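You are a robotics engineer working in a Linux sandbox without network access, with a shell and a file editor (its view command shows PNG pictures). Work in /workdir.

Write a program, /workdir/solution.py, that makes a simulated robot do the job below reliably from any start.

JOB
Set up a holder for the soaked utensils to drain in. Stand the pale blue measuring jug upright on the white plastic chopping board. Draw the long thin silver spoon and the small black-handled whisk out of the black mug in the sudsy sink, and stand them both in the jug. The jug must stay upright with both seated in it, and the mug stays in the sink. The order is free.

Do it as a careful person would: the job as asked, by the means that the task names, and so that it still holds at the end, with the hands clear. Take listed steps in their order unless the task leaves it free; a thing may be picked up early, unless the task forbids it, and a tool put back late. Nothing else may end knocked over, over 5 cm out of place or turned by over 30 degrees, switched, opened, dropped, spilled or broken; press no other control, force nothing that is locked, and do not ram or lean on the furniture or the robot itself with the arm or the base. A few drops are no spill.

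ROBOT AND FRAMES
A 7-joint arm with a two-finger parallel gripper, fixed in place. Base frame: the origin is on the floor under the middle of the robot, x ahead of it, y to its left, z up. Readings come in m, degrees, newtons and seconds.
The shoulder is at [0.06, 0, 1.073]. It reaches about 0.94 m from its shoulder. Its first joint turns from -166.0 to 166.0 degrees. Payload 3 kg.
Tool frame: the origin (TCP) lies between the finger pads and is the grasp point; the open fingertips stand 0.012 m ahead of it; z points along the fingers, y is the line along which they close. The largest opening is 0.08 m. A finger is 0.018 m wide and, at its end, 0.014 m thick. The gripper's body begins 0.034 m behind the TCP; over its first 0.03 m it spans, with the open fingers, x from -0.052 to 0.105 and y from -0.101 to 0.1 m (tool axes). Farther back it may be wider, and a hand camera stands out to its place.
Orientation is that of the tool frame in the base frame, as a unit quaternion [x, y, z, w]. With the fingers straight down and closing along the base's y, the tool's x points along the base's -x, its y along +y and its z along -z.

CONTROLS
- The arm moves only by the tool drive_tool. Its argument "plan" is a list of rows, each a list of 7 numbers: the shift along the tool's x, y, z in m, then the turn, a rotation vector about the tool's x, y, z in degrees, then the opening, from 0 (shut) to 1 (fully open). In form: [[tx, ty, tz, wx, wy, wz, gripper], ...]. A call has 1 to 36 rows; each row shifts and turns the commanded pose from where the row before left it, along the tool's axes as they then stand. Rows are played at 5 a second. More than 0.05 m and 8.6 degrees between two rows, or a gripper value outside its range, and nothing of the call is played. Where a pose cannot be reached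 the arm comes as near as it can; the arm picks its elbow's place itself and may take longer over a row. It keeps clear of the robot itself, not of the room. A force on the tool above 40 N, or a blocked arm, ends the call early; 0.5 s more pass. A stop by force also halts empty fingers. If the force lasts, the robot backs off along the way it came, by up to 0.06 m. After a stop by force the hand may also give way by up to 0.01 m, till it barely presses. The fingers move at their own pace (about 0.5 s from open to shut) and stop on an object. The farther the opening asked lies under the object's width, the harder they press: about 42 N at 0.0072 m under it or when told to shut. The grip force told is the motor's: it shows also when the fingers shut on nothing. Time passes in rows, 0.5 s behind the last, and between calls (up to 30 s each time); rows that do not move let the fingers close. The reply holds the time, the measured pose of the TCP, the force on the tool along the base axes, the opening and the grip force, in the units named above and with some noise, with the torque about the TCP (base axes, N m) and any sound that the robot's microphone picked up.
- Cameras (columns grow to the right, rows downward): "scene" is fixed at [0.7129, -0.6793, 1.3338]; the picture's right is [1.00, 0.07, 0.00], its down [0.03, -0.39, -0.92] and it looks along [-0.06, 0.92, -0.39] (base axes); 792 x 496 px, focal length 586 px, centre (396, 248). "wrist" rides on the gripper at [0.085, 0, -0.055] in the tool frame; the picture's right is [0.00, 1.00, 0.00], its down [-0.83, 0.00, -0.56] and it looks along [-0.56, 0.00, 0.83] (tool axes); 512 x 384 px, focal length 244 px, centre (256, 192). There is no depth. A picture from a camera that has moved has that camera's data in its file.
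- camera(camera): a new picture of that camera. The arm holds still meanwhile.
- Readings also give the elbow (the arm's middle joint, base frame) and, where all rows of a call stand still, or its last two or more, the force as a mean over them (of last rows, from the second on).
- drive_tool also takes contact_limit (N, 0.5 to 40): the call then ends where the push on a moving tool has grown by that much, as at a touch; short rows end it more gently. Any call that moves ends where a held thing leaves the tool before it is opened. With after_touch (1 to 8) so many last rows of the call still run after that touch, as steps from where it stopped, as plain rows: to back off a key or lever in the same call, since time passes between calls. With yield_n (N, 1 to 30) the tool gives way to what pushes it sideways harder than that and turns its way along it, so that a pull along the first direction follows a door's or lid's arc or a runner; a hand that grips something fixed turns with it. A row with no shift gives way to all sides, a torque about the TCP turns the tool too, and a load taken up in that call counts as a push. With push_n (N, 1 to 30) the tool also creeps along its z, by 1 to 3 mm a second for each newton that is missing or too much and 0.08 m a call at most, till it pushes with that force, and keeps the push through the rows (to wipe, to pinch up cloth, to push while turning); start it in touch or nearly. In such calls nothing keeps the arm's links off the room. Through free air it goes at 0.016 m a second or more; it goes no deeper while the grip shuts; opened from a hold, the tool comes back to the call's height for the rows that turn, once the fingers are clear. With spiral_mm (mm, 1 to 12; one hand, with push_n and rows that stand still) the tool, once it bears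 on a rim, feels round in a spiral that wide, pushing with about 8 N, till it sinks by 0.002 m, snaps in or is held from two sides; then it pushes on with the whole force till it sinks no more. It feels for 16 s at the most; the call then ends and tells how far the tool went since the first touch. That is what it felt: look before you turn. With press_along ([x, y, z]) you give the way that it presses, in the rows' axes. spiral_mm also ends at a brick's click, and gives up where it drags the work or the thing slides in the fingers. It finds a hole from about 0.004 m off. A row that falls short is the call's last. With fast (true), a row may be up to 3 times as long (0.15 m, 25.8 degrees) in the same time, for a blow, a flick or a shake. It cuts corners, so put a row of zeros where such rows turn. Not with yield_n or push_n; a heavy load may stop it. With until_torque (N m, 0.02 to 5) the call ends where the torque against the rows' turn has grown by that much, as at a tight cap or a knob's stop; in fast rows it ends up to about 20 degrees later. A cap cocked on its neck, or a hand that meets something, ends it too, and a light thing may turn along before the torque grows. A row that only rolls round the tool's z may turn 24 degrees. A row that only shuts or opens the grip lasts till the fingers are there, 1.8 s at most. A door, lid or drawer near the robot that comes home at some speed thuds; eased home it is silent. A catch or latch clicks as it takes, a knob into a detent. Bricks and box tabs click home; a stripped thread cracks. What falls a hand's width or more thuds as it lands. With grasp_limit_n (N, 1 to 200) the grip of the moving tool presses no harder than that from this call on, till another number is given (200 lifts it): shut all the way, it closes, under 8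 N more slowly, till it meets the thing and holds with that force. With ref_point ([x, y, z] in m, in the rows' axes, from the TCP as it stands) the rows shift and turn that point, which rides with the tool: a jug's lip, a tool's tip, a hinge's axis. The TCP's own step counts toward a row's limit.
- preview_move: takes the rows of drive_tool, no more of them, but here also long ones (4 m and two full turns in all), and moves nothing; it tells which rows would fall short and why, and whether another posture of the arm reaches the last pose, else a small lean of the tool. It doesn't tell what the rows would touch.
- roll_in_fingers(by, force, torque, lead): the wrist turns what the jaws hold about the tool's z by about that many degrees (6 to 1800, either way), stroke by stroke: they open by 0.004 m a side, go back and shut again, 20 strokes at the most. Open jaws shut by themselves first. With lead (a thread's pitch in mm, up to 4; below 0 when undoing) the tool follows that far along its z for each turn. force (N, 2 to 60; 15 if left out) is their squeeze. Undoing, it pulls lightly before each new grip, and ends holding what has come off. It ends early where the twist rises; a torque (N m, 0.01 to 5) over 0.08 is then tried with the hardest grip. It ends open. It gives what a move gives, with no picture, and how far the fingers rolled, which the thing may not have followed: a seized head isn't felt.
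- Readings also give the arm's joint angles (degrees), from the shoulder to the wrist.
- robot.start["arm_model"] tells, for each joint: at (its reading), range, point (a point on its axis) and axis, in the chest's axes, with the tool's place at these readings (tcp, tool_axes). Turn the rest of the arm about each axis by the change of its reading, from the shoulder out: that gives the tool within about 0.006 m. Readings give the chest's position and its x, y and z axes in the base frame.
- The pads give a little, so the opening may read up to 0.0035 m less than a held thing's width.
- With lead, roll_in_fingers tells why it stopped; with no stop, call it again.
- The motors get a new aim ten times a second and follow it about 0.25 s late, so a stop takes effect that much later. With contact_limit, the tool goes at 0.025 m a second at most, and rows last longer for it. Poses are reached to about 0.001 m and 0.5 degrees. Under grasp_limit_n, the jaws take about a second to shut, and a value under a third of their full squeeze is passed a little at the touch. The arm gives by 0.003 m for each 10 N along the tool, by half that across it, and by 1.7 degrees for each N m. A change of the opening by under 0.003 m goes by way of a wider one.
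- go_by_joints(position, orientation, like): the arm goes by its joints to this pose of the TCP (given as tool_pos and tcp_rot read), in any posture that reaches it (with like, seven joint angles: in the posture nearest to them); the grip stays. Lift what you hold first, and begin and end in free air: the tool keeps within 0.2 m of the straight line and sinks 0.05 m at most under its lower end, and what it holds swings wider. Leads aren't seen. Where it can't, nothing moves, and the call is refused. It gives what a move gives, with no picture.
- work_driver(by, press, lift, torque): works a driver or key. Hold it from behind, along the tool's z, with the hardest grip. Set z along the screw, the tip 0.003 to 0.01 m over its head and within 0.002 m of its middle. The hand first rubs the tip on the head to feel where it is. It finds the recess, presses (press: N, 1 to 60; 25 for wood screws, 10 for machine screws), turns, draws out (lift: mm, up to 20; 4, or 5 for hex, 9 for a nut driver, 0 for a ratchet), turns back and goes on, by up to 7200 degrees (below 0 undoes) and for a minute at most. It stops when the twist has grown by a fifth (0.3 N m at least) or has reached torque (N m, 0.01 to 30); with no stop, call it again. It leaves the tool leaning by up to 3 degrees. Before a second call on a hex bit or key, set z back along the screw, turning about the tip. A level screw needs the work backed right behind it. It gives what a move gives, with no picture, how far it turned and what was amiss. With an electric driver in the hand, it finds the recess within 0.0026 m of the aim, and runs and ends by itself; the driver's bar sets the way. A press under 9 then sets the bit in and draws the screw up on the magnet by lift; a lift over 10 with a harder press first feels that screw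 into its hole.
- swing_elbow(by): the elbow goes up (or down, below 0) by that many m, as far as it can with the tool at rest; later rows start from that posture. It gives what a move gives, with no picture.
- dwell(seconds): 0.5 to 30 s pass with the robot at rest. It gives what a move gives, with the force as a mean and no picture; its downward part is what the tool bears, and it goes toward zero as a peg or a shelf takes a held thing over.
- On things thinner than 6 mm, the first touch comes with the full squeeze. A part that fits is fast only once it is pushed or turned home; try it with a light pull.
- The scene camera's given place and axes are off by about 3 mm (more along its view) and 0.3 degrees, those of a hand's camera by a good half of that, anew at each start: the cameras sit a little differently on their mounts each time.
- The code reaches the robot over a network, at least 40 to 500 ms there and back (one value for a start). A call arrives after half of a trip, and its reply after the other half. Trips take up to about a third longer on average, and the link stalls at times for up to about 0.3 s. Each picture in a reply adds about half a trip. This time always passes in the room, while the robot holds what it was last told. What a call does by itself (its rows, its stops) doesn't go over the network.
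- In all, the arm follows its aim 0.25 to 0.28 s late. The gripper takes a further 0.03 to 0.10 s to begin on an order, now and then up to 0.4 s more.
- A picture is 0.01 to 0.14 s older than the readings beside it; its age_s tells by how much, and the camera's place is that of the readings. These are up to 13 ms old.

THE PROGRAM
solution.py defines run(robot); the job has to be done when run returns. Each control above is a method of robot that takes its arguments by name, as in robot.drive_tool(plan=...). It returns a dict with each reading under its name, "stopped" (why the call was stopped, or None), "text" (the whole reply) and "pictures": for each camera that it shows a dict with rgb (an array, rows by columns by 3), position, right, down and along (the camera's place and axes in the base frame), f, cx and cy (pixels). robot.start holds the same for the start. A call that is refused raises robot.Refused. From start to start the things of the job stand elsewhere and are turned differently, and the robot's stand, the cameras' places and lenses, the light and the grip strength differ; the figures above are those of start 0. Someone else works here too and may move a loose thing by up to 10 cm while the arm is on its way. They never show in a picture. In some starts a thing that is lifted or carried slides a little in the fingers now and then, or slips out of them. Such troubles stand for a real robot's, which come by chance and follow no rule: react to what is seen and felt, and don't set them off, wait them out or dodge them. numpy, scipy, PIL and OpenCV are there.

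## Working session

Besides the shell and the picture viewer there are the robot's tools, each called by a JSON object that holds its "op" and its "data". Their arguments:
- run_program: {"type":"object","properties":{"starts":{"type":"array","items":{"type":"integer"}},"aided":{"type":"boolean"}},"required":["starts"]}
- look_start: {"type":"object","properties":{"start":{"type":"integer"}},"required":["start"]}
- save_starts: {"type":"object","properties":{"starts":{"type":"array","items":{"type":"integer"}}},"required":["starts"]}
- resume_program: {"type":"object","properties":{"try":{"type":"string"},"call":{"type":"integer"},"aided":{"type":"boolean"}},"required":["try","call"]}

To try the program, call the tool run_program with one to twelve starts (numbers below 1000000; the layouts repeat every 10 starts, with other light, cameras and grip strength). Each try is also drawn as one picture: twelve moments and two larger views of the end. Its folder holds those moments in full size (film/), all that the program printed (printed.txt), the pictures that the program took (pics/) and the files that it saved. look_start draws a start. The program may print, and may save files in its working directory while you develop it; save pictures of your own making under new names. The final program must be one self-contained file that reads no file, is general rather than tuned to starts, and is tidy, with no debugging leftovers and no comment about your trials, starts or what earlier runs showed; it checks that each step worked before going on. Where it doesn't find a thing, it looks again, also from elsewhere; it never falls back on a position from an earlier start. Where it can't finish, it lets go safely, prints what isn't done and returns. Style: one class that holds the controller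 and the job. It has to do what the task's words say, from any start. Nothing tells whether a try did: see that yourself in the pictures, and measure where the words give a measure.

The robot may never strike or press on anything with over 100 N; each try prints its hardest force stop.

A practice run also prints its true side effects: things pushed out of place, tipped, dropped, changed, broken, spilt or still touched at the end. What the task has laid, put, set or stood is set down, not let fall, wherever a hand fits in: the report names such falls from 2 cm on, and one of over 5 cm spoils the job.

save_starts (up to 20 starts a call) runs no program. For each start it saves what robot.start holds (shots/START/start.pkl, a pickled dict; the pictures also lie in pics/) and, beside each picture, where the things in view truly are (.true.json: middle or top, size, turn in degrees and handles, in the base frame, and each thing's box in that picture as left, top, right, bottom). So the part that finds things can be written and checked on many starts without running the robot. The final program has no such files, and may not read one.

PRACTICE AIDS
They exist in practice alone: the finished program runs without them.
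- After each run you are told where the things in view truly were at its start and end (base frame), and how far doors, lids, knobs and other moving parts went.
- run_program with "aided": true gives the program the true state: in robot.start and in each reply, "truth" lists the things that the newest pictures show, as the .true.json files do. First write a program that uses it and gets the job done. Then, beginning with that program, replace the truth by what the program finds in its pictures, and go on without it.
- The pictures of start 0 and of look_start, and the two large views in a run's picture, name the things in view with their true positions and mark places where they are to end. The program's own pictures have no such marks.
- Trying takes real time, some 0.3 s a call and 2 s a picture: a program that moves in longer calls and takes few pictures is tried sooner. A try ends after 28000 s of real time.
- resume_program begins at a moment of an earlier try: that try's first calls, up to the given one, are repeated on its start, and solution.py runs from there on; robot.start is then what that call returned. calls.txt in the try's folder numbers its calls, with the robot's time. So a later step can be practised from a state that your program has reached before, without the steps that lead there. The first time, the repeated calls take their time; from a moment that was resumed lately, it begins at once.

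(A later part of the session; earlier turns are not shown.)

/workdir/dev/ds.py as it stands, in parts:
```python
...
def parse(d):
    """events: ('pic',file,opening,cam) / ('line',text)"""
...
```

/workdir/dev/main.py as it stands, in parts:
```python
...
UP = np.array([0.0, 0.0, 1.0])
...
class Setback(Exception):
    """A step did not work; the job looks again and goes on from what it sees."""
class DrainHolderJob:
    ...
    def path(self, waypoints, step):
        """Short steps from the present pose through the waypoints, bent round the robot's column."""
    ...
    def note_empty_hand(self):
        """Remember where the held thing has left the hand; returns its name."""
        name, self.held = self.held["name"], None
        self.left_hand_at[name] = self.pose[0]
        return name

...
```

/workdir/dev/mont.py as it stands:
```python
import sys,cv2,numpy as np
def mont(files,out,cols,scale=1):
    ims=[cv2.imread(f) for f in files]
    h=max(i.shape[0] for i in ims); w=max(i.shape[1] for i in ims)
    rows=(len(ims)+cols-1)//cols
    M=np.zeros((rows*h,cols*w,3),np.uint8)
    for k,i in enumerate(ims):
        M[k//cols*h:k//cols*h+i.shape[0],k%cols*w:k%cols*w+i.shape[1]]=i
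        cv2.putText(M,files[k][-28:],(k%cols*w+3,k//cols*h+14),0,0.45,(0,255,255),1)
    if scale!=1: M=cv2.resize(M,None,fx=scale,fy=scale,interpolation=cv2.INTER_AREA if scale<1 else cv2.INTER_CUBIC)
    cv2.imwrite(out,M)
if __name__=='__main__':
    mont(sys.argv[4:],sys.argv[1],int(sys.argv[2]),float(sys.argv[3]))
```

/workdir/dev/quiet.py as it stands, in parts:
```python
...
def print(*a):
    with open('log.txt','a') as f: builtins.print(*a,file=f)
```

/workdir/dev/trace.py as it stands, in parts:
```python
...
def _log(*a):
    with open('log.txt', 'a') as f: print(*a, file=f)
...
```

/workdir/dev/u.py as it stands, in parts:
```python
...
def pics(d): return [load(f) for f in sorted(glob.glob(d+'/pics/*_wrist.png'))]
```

```bash
cd /workdir && ls runs/035_start125/film; python3 - <<'EOF'
import glob,sys
sys.path.insert(0,'dev')
from mont import mont
fs=[sorted(glob.glob(f'runs/035_start{n}/pics/*scene.png'))[-1] for n in (125,127)]+[sorted(glob.glob(f'runs/035_start{n}/pics/*wrist.png'))[-2] for n in (125,127)]
mont(fs,'dev/m1.png',2,1)
EOF
```

```text
00_0s.png
01_24s.png
02_37s.png
03_55s.png
04_69s.png
05_90s.png
06_97s.png
07_122s.png
08_140s.png
09_160s.png
10_177s.png
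11_201s.png
```

View /workdir/dev/m1.png

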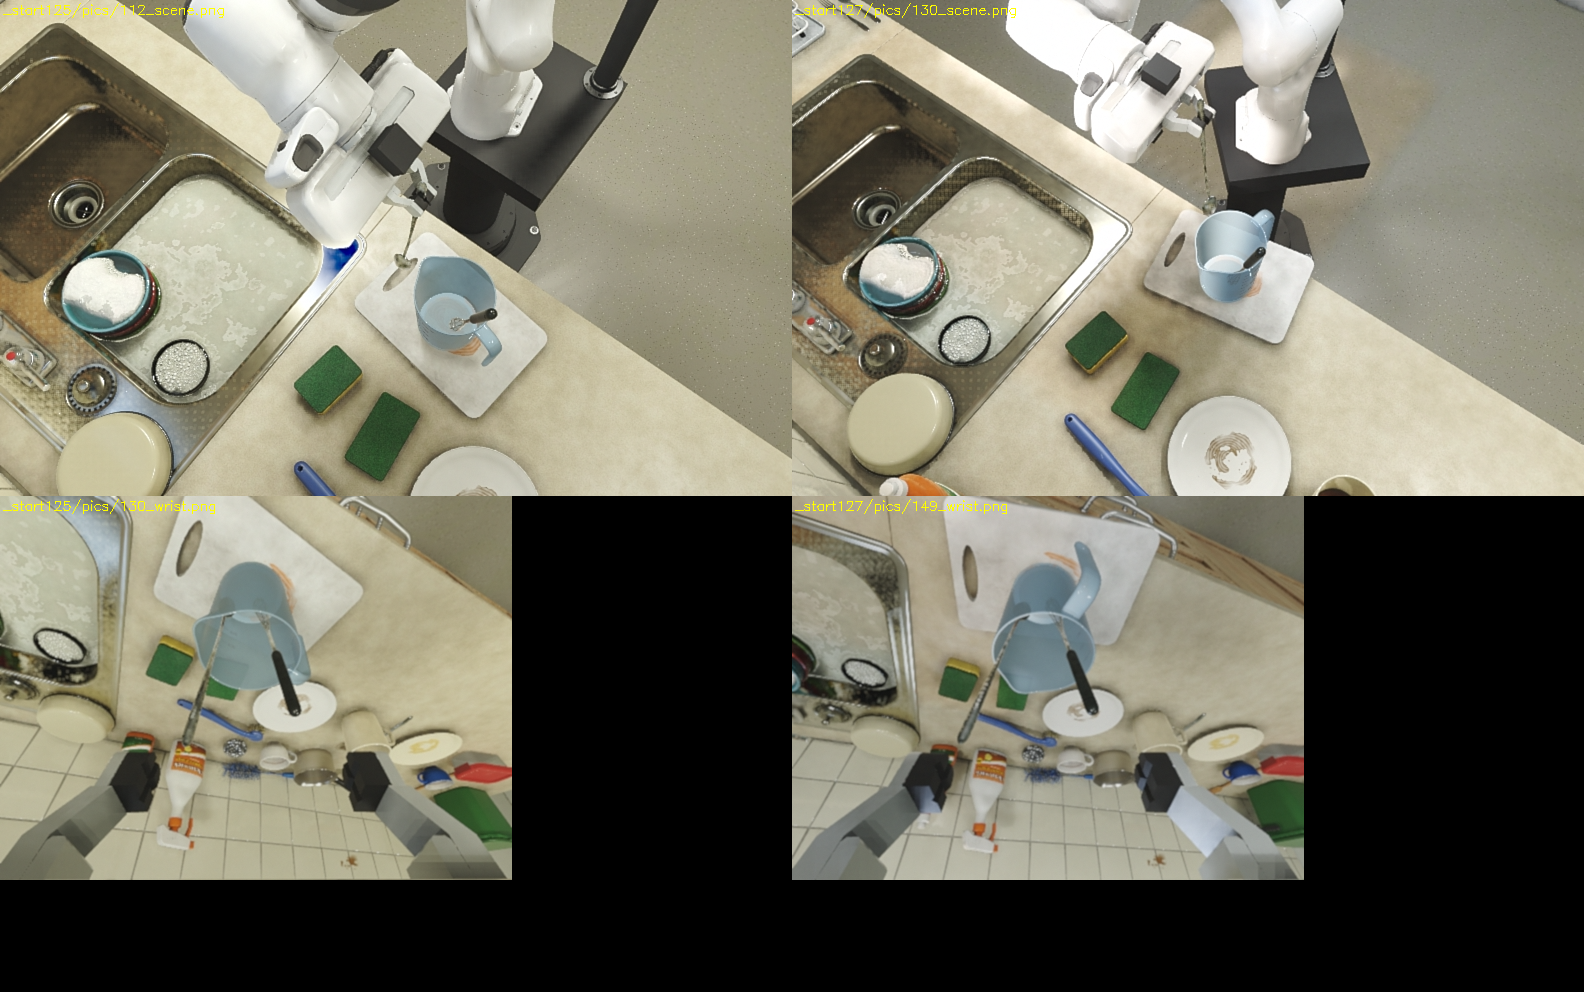

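```bash
cd /workdir/dev && cat > drop.py <<'EOF'

# ---- development: open the fingers once somewhere on the way
import random as _rd
_carry = DrainHolderJob.carry
_dropped = set()
def _c(self, pos, axes):
    name = self.held["name"]
    seed = int(self.robot.start['pictures']['scene']['rgb'].sum())
    if name != ('whisk', 'spoon', 'spoon')[seed % 3] or name in _dropped: return _carry(self, pos, axes)
    _dropped.add(name)
    rnd = _rd.Random(seed)
    f = self.follow
    def follow(poses, **o):
        del self.follow
        k = 0 if rnd.random() < 0.5 else int(len(poses) * rnd.uniform(0.55, 1.0))
        if k == 0:
            p, a = self.pose; f(self.path([(p - UP * 0.1, a)], 0.02)); poses = [self.pose] * 3
        else: f(poses[:k])
        self.note_empty_hand(); self.opening = 0.05
        f((poses + poses[-1:] * 3)[k:k + 3]); _log('DROP', name, np.round(poses[k][0], 3), k, len(poses))
        raise Setback(f"the {name} was dropped for a test")
    self.follow = follow
    _carry(self, pos, axes)
DrainHolderJob.carry = _c
ROUNDS = 10
EOF
cat main.py trace.py drop.py > ../solution.py
```

```text
(no output)
```

{"op": "run_program", "data": {"starts": [140,141,142,143,144,146,148,149]}}

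```text
start 140: the program ran to its end; ended at 457 s after 289 calls; force stops 0; side effects: none; picture: runs/036_start140/film.png
truly, at the start (base frame, m): measuring jug middle [0.519, 0.529, 0.972], turned 37.0 degrees; plastic board middle [0.5, 0.235, 0.905], turned 103.0 degrees; long spoon middle [0.907, -0.096, 0.87], turned -158.0 degrees; small whisk middle [0.863, -0.129, 0.845], turned 84.0 degrees; sponge middle [0.73, 0.135, 0.916]
truly, at the end (base frame, m): measuring jug middle [0.512, 0.237, 0.983], turned 17.0 degrees; plastic board middle [0.5, 0.235, 0.905], turned 103.0 degrees; long spoon middle [0.505, 0.263, 1.019], turned -88.0 degrees; small whisk middle [0.726, 0.214, 0.915], turned -148.0 degrees; sponge middle [0.73, 0.135, 0.916]; scouring pad middle [0.745, 0.255, 0.905]
truly, parts that move: hot tap turns from 0 (shut) to 80 (open) degrees: 0 at the start, 0 to 0 on the way, 0 at the end; tap spout turns from -50 (shut) to 50 (open) degrees: 50 at the start, 50 to 50 on the way, 50 at the end; cold tap turns from 0 (shut) to 80 (open) degrees: 0 at the start, 0 to 0 on the way, 0 at the end
Looking again, as the whisk was dropped for a test.
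Looking again, as the whisk is not to be seen.
Looking again, as the fingers did not get round the whisk.
Looking again, as the whisk is not to be seen.
Not done: the whisk is not standing in the jug.

start 141: the program ran to its end; ended at 256 s after 134 calls; force stops 0; side effects: none; picture: runs/036_start141/film.png
truly, at the start (base frame, m): measuring jug middle [0.41, 0.748, 0.972], turned 121.0 degrees; plastic board middle [0.416, 0.314, 0.905], turned 88.0 degrees; long spoon middle [0.857, -0.096, 0.87], turned -158.0 degrees; small whisk middle [0.813, -0.128, 0.845], turned 84.0 degrees; scouring pad middle [0.695, 0.255, 0.905]; sponge middle [0.68, 0.135, 0.916]; side plate middle [0.705, 0.435, 0.91], turned -90.0 degrees; top kitchen drawer middle [0.572, 0.385, 0.777], slid to 0.0 (shut 0.0, open 0.475)
truly, at the end (base frame, m): measuring jug middle [0.416, 0.327, 0.983], turned 96.0 degrees; plastic board middle [0.416, 0.314, 0.905], turned 88.0 degrees; long spoon middle [0.42, 0.35, 1.027], turned -68.0 degrees; small whisk middle [0.421, 0.296, 1.0], turned 94.0 degrees
truly, parts that move: top kitchen drawer slides from 0 (shut) to 475 (open) mm: 0 at the start, 0 to 0 on the way, 0 at the end; hot tap turns from 0 (shut) to 80 (open) degrees: 0 at the start, 0 to 0 on the way, 0 at the end; tap spout turns from -50 (shut) to 50 (open) degrees: 50 at the start, 50 to 50 on the way, 50 at the end; cold tap turns from 0 (shut) to 80 (open) degrees: 0 at the start, 0 to 0 on the way, 0 at the end; spray bottle trigger turns from 0 (shut) to 20 (open) degrees: -0 at the start, -0 to -0 on the way, -0 at the end
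Looking again, as the spoon was dropped for a test.
Looking again, as the spoon has slipped out of the fingers.
Done: the jug stands on the board with the whisk and the spoon in it.

start 142: the program ran to its end; ended at 264 s after 151 calls; force stops 0; side effects: none; picture: runs/036_start142/film.png
truly, at the start (base frame, m): measuring jug middle [0.495, 0.605, 0.972], turned -21.0 degrees; plastic board middle [0.499, 0.216, 0.905], turned 180.0 degrees; long spoon middle [0.907, -0.096, 0.87], turned -158.0 degrees; small whisk middle [0.863, -0.129, 0.845], turned 84.0 degrees
truly, at the end (base frame, m): measuring jug middle [0.507, 0.206, 0.983], turned -49.0 degrees; plastic board middle [0.499, 0.216, 0.905], turned 180.0 degrees; long spoon middle [0.528, 0.182, 1.038], turned 135.0 degrees; small whisk middle [0.471, 0.256, 1.014], turned -25.0 degrees
truly, parts that move: top kitchen drawer slides from 0 (shut) to 475 (open) mm: 0 at the start, 0 to 0 on the way, 0 at the end; second kitchen drawer slides from 0 (shut) to 475 (open) mm: 0 at the start, 0 to 0 on the way, 0 at the end; hot tap turns from 0 (shut) to 80 (open) degrees: 0 at the start, 0 to 0 on the way, 0 at the end; tap spout turns from -50 (shut) to 50 (open) degrees: 50 at the start, 50 to 50 on the way, 50 at the end; cold tap turns from 0 (shut) to 80 (open) degrees: 0 at the start, 0 to 0 on the way, 0 at the end; spray bottle trigger turns from 0 (shut) to 20 (open) degrees: -0 at the start, -0 to -0 on the way, -0 at the end
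Looking again, as the spoon was dropped for a test.
Done: the jug stands on the board with the whisk and the spoon in it.

start 143: the program ran to its end; ended at 363 s after 205 calls; force stops 0; side effects: none; picture: runs/036_start143/film.png
truly, at the start (base frame, m): measuring jug middle [0.392, 0.8, 0.972], turned 142.0 degrees; plastic board middle [0.43, 0.44, 0.905], turned -90.0 degrees; long spoon middle [0.807, 0.154, 0.87], turned -158.0 degrees; small whisk middle [0.763, 0.121, 0.845], turned 84.0 degrees
truly, at the end (base frame, m): measuring jug middle [0.419, 0.459, 0.983], turned 125.0 degrees; plastic board middle [0.43, 0.44, 0.905], turned -90.0 degrees; long spoon middle [0.782, 0.11, 0.845], turned -143.0 degrees; small whisk middle [0.415, 0.484, 1.016], turned -68.0 degrees; sponge middle [0.63, 0.385, 0.916]
truly, parts that move: top kitchen drawer slides from 0 (shut) to 475 (open) mm: 0 at the start, 0 to 0 on the way, 0 at the end; hot tap turns from 0 (shut) to 80 (open) degrees: 0 at the start, 0 to 0 on the way, 0 at the end; tap spout turns from -50 (shut) to 50 (open) degrees: 50 at the start, 50 to 50 on the way, 50 at the end; cold tap turns from 0 (shut) to 80 (open) degrees: 0 at the start, 0 to 0 on the way, 0 at the end; spray bottle trigger turns from 0 (shut) to 20 (open) degrees: -0 at the start, -0 to -0 on the way, -0 at the end
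Looking again, as the spoon was dropped for a test.
Looking again, as the spoon is not to be seen.
Looking again, as the spoon is not to be seen.
Looking again, as the spoon is not to be seen.
Not done: the spoon is not standing in the jug.

start 144: the program ran to its end; ended at 369 s after 211 calls; force stops 0; side effects: none; picture: runs/036_start144/film.png
truly, at the start (base frame, m): measuring jug middle [0.341, 0.752, 0.972], turned -2.0 degrees; plastic board middle [0.343, 0.552, 0.905], turned -177.0 degrees; long spoon middle [0.757, 0.204, 0.87], turned -158.0 degrees; small whisk middle [0.713, 0.171, 0.845], turned 84.0 degrees
truly, at the end (base frame, m): measuring jug middle [0.355, 0.547, 0.983], turned -11.0 degrees; plastic board middle [0.343, 0.552, 0.905], turned -177.0 degrees; long spoon middle [0.314, 0.588, 1.038], turned -44.0 degrees; small whisk middle [0.364, 0.515, 1.017], turned 125.0 degrees
truly, parts that move: top kitchen drawer slides from 0 (shut) to 475 (open) mm: 0 at the start, 0 to 0 on the way, 0 at the end; second kitchen drawer slides from 0 (shut) to 475 (open) mm: 0 at the start, 0 to 0 on the way, 0 at the end; hot tap turns from 0 (shut) to 80 (open) degrees: 0 at the start, 0 to 0 on the way, 0 at the end; tap spout turns from -50 (shut) to 50 (open) degrees: 50 at the start, 50 to 50 on the way, 50 at the end; cold tap turns from 0 (shut) to 80 (open) degrees: 0 at the start, 0 to 0 on the way, 0 at the end; spray bottle trigger turns from 0 (shut) to 20 (open) degrees: -0 at the start, -0 to -0 on the way, -0 at the end
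Looking again, as the whisk was dropped for a test.
Looking again, as the fingers did not get round the whisk.
Looking again, as the fingers did not get round the whisk.
Done: the jug stands on the board with the whisk and the spoon in it.

start 146: the program ran to its end; ended at 307 s after 147 calls; force stops 0; side effects: none; picture: runs/036_start146/film.png
truly, at the start (base frame, m): measuring jug middle [0.408, 0.574, 0.972], turned -94.0 degrees; plastic board middle [0.435, 0.178, 0.905], turned 93.0 degrees; long spoon middle [0.857, -0.146, 0.87], turned -158.0 degrees; small whisk middle [0.813, -0.178, 0.845], turned 84.0 degrees; sponge middle [0.68, 0.085, 0.916]; scouring pad middle [0.695, 0.205, 0.905]
truly, at the end (base frame, m): measuring jug middle [0.44, 0.174, 0.983], turned -130.0 degrees; plastic board middle [0.435, 0.178, 0.905], turned 93.0 degrees; long spoon middle [0.473, 0.215, 1.02], turned -96.0 degrees; small whisk middle [0.452, 0.223, 1.016], turned -95.0 degrees
truly, parts that move: top kitchen drawer slides from 0 (shut) to 475 (open) mm: 0 at the start, 0 to 0 on the way, 0 at the end; hot tap turns from 0 (shut) to 80 (open) degrees: 0 at the start, 0 to 0 on the way, 0 at the end; tap spout turns from -50 (shut) to 50 (open) degrees: 50 at the start, 50 to 50 on the way, 50 at the end; cold tap turns from 0 (shut) to 80 (open) degrees: 0 at the start, 0 to 0 on the way, 0 at the end; spray bottle trigger turns from 0 (shut) to 20 (open) degrees: -0 at the start, -0 to -0 on the way, -0 at the end
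Looking again, as the whisk was dropped for a test.
Done: the jug stands on the board with the whisk and the spoon in it.

start 148: the program ran to its end; ended at 252 s after 140 calls; force stops 0; side effects: none; picture: runs/036_start148/film.png
truly, at the start (base frame, m): measuring jug middle [0.816, 0.079, 0.972], turned 61.0 degrees; plastic board middle [0.581, -0.146, 0.905], turned 38.0 degrees; long spoon middle [0.609, -0.674, 0.87], turned 157.0 degrees; small whisk middle [0.555, -0.666, 0.845], turned 39.0 degrees
truly, at the end (base frame, m): measuring jug middle [0.59, -0.138, 0.983], turned 39.0 degrees; plastic board middle [0.581, -0.146, 0.905], turned 38.0 degrees; long spoon middle [0.533, -0.188, 1.037], turned 13.0 degrees; small whisk middle [0.608, -0.123, 1.015], turned -136.0 degrees
truly, parts that move: top kitchen drawer slides from 0 (shut) to 475 (open) mm: 0 at the start, 0 to 0 on the way, 0 at the end; second kitchen drawer slides from 0 (shut) to 475 (open) mm: 0 at the start, 0 to 0 on the way, 0 at the end; hot tap turns from 0 (shut) to 80 (open) degrees: 0 at the start, 0 to 0 on the way, 0 at the end; tap spout turns from -50 (shut) to 50 (open) degrees: 50 at the start, 50 to 50 on the way, 50 at the end; cold tap turns from 0 (shut) to 80 (open) degrees: 0 at the start, 0 to 0 on the way, 0 at the end; spray bottle trigger turns from 0 (shut) to 20 (open) degrees: -0 at the start, -0 to -0 on the way, -0 at the end
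Looking again, as the spoon was dropped for a test.
Done: the jug stands on the board with the whisk and the spoon in it.

start 149: the program ran to its end; ended at 321 s after 183 calls; force stops 0; side effects: none; picture: runs/036_start149/film.png
truly, at the start (base frame, m): measuring jug middle [-0.002, 0.745, 0.972], turned 141.0 degrees; plastic board middle [0.174, 0.492, 0.905], turned -50.0 degrees; long spoon middle [0.674, 0.539, 0.87], turned -113.0 degrees; small whisk middle [0.666, 0.484, 0.845], turned 129.0 degrees; scouring pad middle [0.311, 0.672, 0.905]; sponge middle [0.385, 0.576, 0.916]
truly, at the end (base frame, m): measuring jug middle [0.164, 0.505, 0.983], turned 126.0 degrees; plastic board middle [0.174, 0.492, 0.905], turned -50.0 degrees; long spoon middle [0.15, 0.526, 1.029], turned -30.0 degrees; small whisk middle [0.139, 0.513, 1.016], turned -19.0 degrees; sponge middle [0.385, 0.576, 0.916]
truly, parts that move: top kitchen drawer slides from 0 (shut) to 475 (open) mm: 0 at the start, 0 to 0 on the way, 0 at the end; second kitchen drawer slides from 0 (shut) to 475 (open) mm: 0 at the start, 0 to 0 on the way, 0 at the end; hot tap turns from 0 (shut) to 80 (open) degrees: 0 at the start, 0 to 0 on the way, 0 at the end; tap spout turns from -50 (shut) to 50 (open) degrees: 50 at the start, 50 to 50 on the way, 50 at the end; cold tap turns from 0 (shut) to 80 (open) degrees: 0 at the start, 0 to 0 on the way, 0 at the end; spray bottle trigger turns from 0 (shut) to 20 (open) degrees: -0 at the start, -0 to -0 on the way, -0 at the end
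Looking again, as the whisk was dropped for a test.
Looking again, as the fingers did not get round the whisk.
Done: the jug stands on the board with the whisk and the spoon in it.
```

```bash
cd /workdir && grep -E "DROP|find_(standing|mug|fallen|lying)" runs/036_start143/log.txt | cut -c1-200 | sed -n 8,26p; cd dev; python3 - <<'EOF'
from ds import *
from mont import mont
ev=parse('/workdir/runs/036_start143'); pics=[]; out=[]; drop=False
for e in ev:
    if e[0]=='pic': pics.append(e[1])
    elif 'DROP' in e[1]: drop=True
    elif drop and 'find_standing spoon' in e[1]: out=pics[-4:]; break
print(out); mont(out,'m1.png',2,1.5)
EOF
```

```text
  find_mug -> {rim=[0.761, 0.1563, 0.8476] score=0.8547} [0.2s]
  find_standing spoon -> {foot=[0.7647, 0.141, 0.7499] axis=[0.3316, 0.116, 0.9363] tip=[0.8483, 0.1702, 0.9858] score=0.7236} [0.7s]
DROP spoon [0.809 0.16  1.066] 0 3
  find_standing whisk -> {foot=[0.4232, 0.4686, 0.914] axis=[-0.0769, 0.1791, 0.9808] tip=[0.4074, 0.5053, 1.1151] score=0.9878} [0.4s]
  find_fallen spoon -> {foot=[0.6908, -0.0647, 0.908] axis=[-0.9994, 0.0349, 0.0] score=0.5323} [8.5s]
  find_lying spoon -> {foot=[0.7037, -0.0798, 0.9331] axis=[-0.9995, 0.0243, -0.0211] tip=[0.4519, -0.0737, 0.9278] score=0.1197} [0.2s]
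  find_mug -> {rim=[0.755, 0.1549, 0.8569] score=0.8595} [0.0s]
  find_mug -> {rim=[0.7595, 0.1558, 0.8483] score=0.7922} [0.2s]
  find_standing spoon -> {foot=[0.7661, 0.1225, 0.7582] axis=[0.1867, 0.0137, 0.9823] tip=[0.8131, 0.126, 1.0057] score=0.3166} [0.6s]
  find_mug -> {rim=[0.754, 0.1549, 0.8577] score=0.875} [0.1s]
  find_mug -> {rim=[0.7583, 0.1556, 0.8496] score=0.8074} [0.1s]
  find_standing spoon -> {foot=[0.7635, 0.1265, 0.7591] axis=[0.3076, 0.0932, 0.9469] tip=[0.841, 0.15, 0.9977] score=0.3161} [0.4s]
  find_standing whisk -> {foot=[0.4244, 0.4623, 0.914] axis=[-0.0865, 0.2176, 0.9722] tip=[0.4067, 0.5069, 1.1133] score=0.9862} [0.4s]
  find_fallen spoon -> {foot=[0.6995, -0.0611, 0.908] axis=[-1.0, -0.0, -0.0] score=0.5057} [8.2s]
  find_lying spoon -> {foot=[0.712, -0.0817, 0.9154] axis=[-0.9998, 0.0211, -0.007] tip=[0.4601, -0.0764, 0.9136] score=0.1294} [0.3s]
  find_mug -> {rim=[0.7543, 0.1551, 0.8575] score=0.8653} [0.0s]
  find_mug -> {rim=[0.7593, 0.1556, 0.8486] score=0.7845} [0.1s]
  find_standing spoon -> {foot=[0.7562, 0.1171, 0.7506] axis=[0.227, 0.037, 0.9732] tip=[0.8134, 0.1264, 0.9958] score=0.3319} [0.6s]
  find_mug -> {rim=[0.7548, 0.1552, 0.8564] score=0.8749} [0.0s]
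['/workdir/runs/036_start143/pics/141_wrist.png', '/workdir/runs/036_start143/pics/143_wrist.png', '/workdir/runs/036_start143/pics/146_wrist.png', '/workdir/runs/036_start143/pics/148_wrist.png']
```

View /workdir/dev/m1.png

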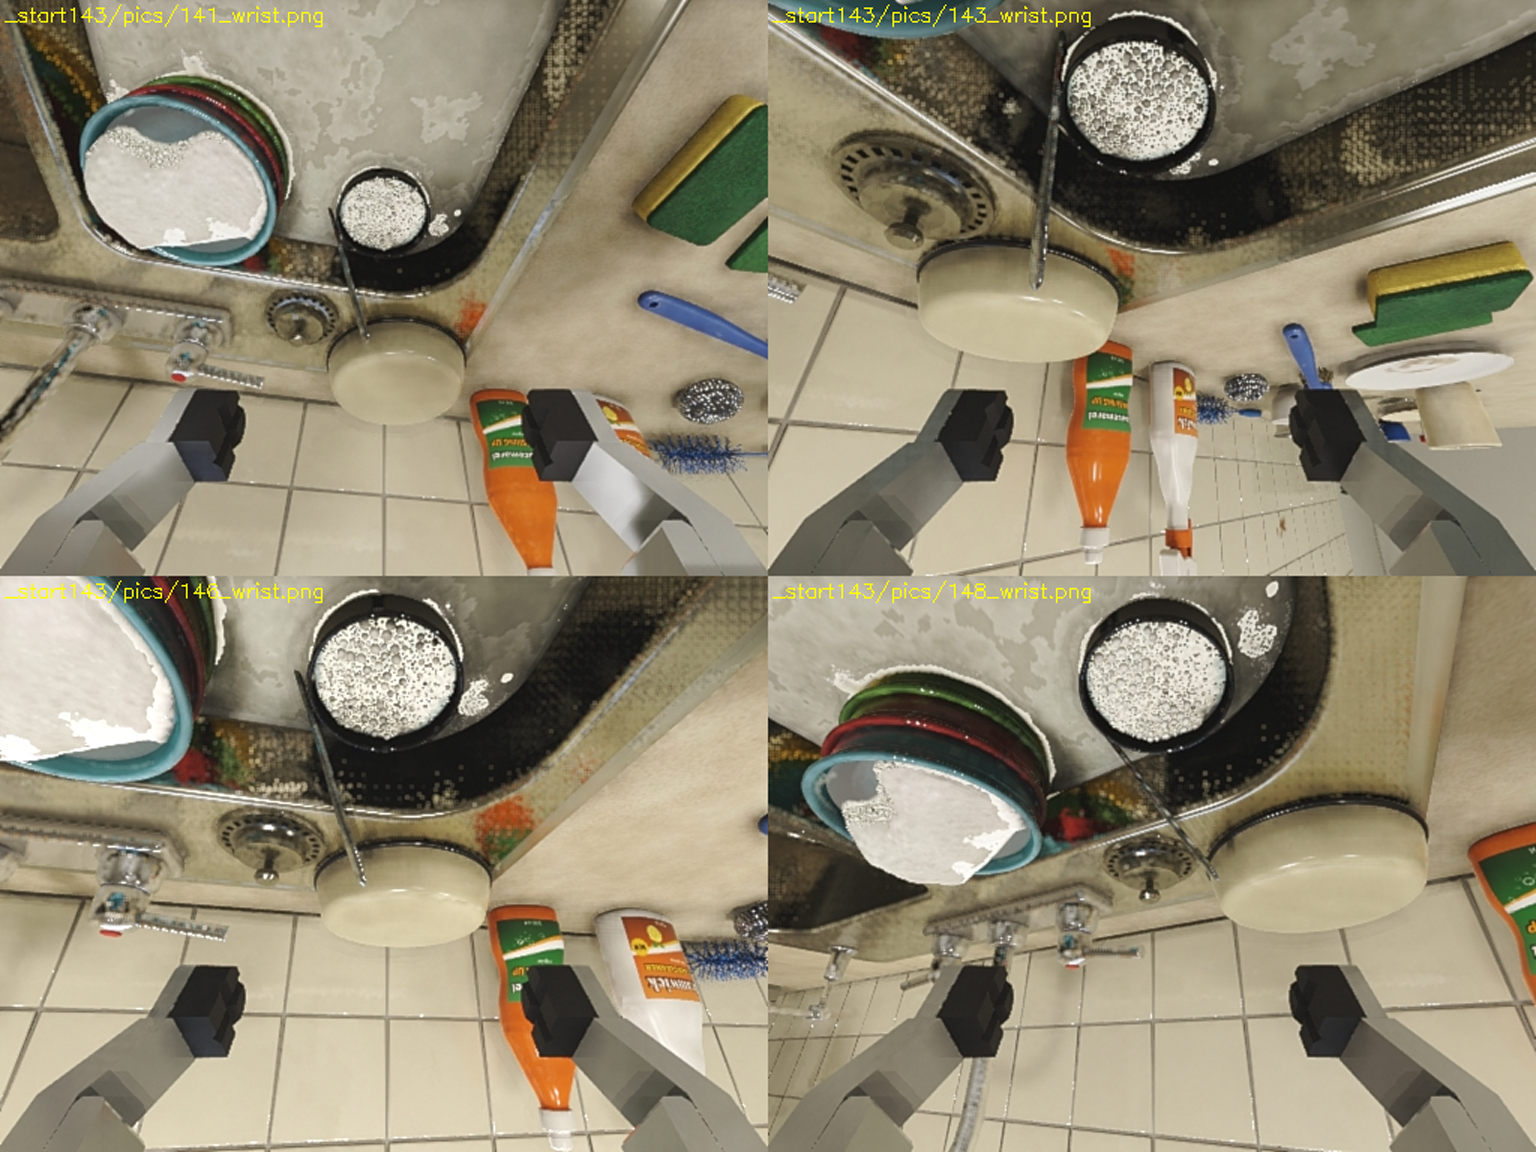

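```bash
cd /workdir && grep -E "DROP|find_(fallen|lying)|plan_pick|grip|RAISED" runs/036_start140/log.txt | cut -c1-220; cd dev; python3 - <<'EOF'
from ds import *
from mont import mont
ev=parse('/workdir/runs/036_start140'); pics=[]; out=[]; drop=False
for e in ev:
    if e[0]=='pic': pics.append(e[1])
    elif 'DROP' in e[1]: drop=True
    elif drop and 'find_fallen' in e[1]: out.append(pics[-1])
    elif drop and 'find_lying' in e[1]: out.append(pics[-2])
print(out); mont(out[:6],'m1.png',3,1)
EOF
```

```text
  grip jug -> True [0.0s]
  grip whisk -> True [0.0s]
DROP whisk [0.6   0.159 1.273] 16 23
  seat RAISED Setback('the whisk was dropped for a test')
  advance RAISED Setback('the whisk was dropped for a test')
  find_fallen whisk -> {foot=[0.8715, -0.026, 0.908] axis=[0.1045, -0.9945, -0.0] score=0.3283} [6.1s]
  find_lying whisk -> {foot=[0.8441, -0.0223, 0.931] axis=[0.2769, -0.9564, -0.0929] tip=[0.9008, -0.2183, 0.912] score=0.3148} [0.2s]
  advance RAISED Setback('the whisk is not to be seen')
  grip spoon -> True [0.0s]
  find_fallen whisk -> {foot=[0.7813, -0.3069, 0.908] axis=[-1.0, -0.0, -0.0] score=0.5905} [5.3s]
  find_lying whisk -> {foot=[0.7667, -0.3259, 0.9215] axis=[-0.9993, 0.0368, 0.0053] tip=[0.5618, -0.3184, 0.9226] score=0.06951} [0.1s]
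  draw RAISED Setback('the fingers did not get round the whisk')
  advance RAISED Setback('the fingers did not get round the whisk')
  find_fallen whisk -> {foot=[0.7813, -0.3069, 0.908] axis=[-1.0, -0.0, -0.0] score=0.5871} [6.7s]
  find_lying whisk -> {foot=[0.7697, -0.3158, 0.921] axis=[-0.9995, -0.0316, 0.0] tip=[0.5648, -0.3223, 0.921] score=0.06969} [0.2s]
  advance RAISED Setback('the whisk is not to be seen')
['/workdir/runs/036_start140/pics/103_wrist.png', '/workdir/runs/036_start140/pics/110_wrist.png', '/workdir/runs/036_start140/pics/216_wrist.png', '/workdir/runs/036_start140/pics/223_wrist.png', '/workdir/runs/036_start140/pics/277_wrist.png', '/workdir/runs/036_start140/pics/282_wrist.png']
```

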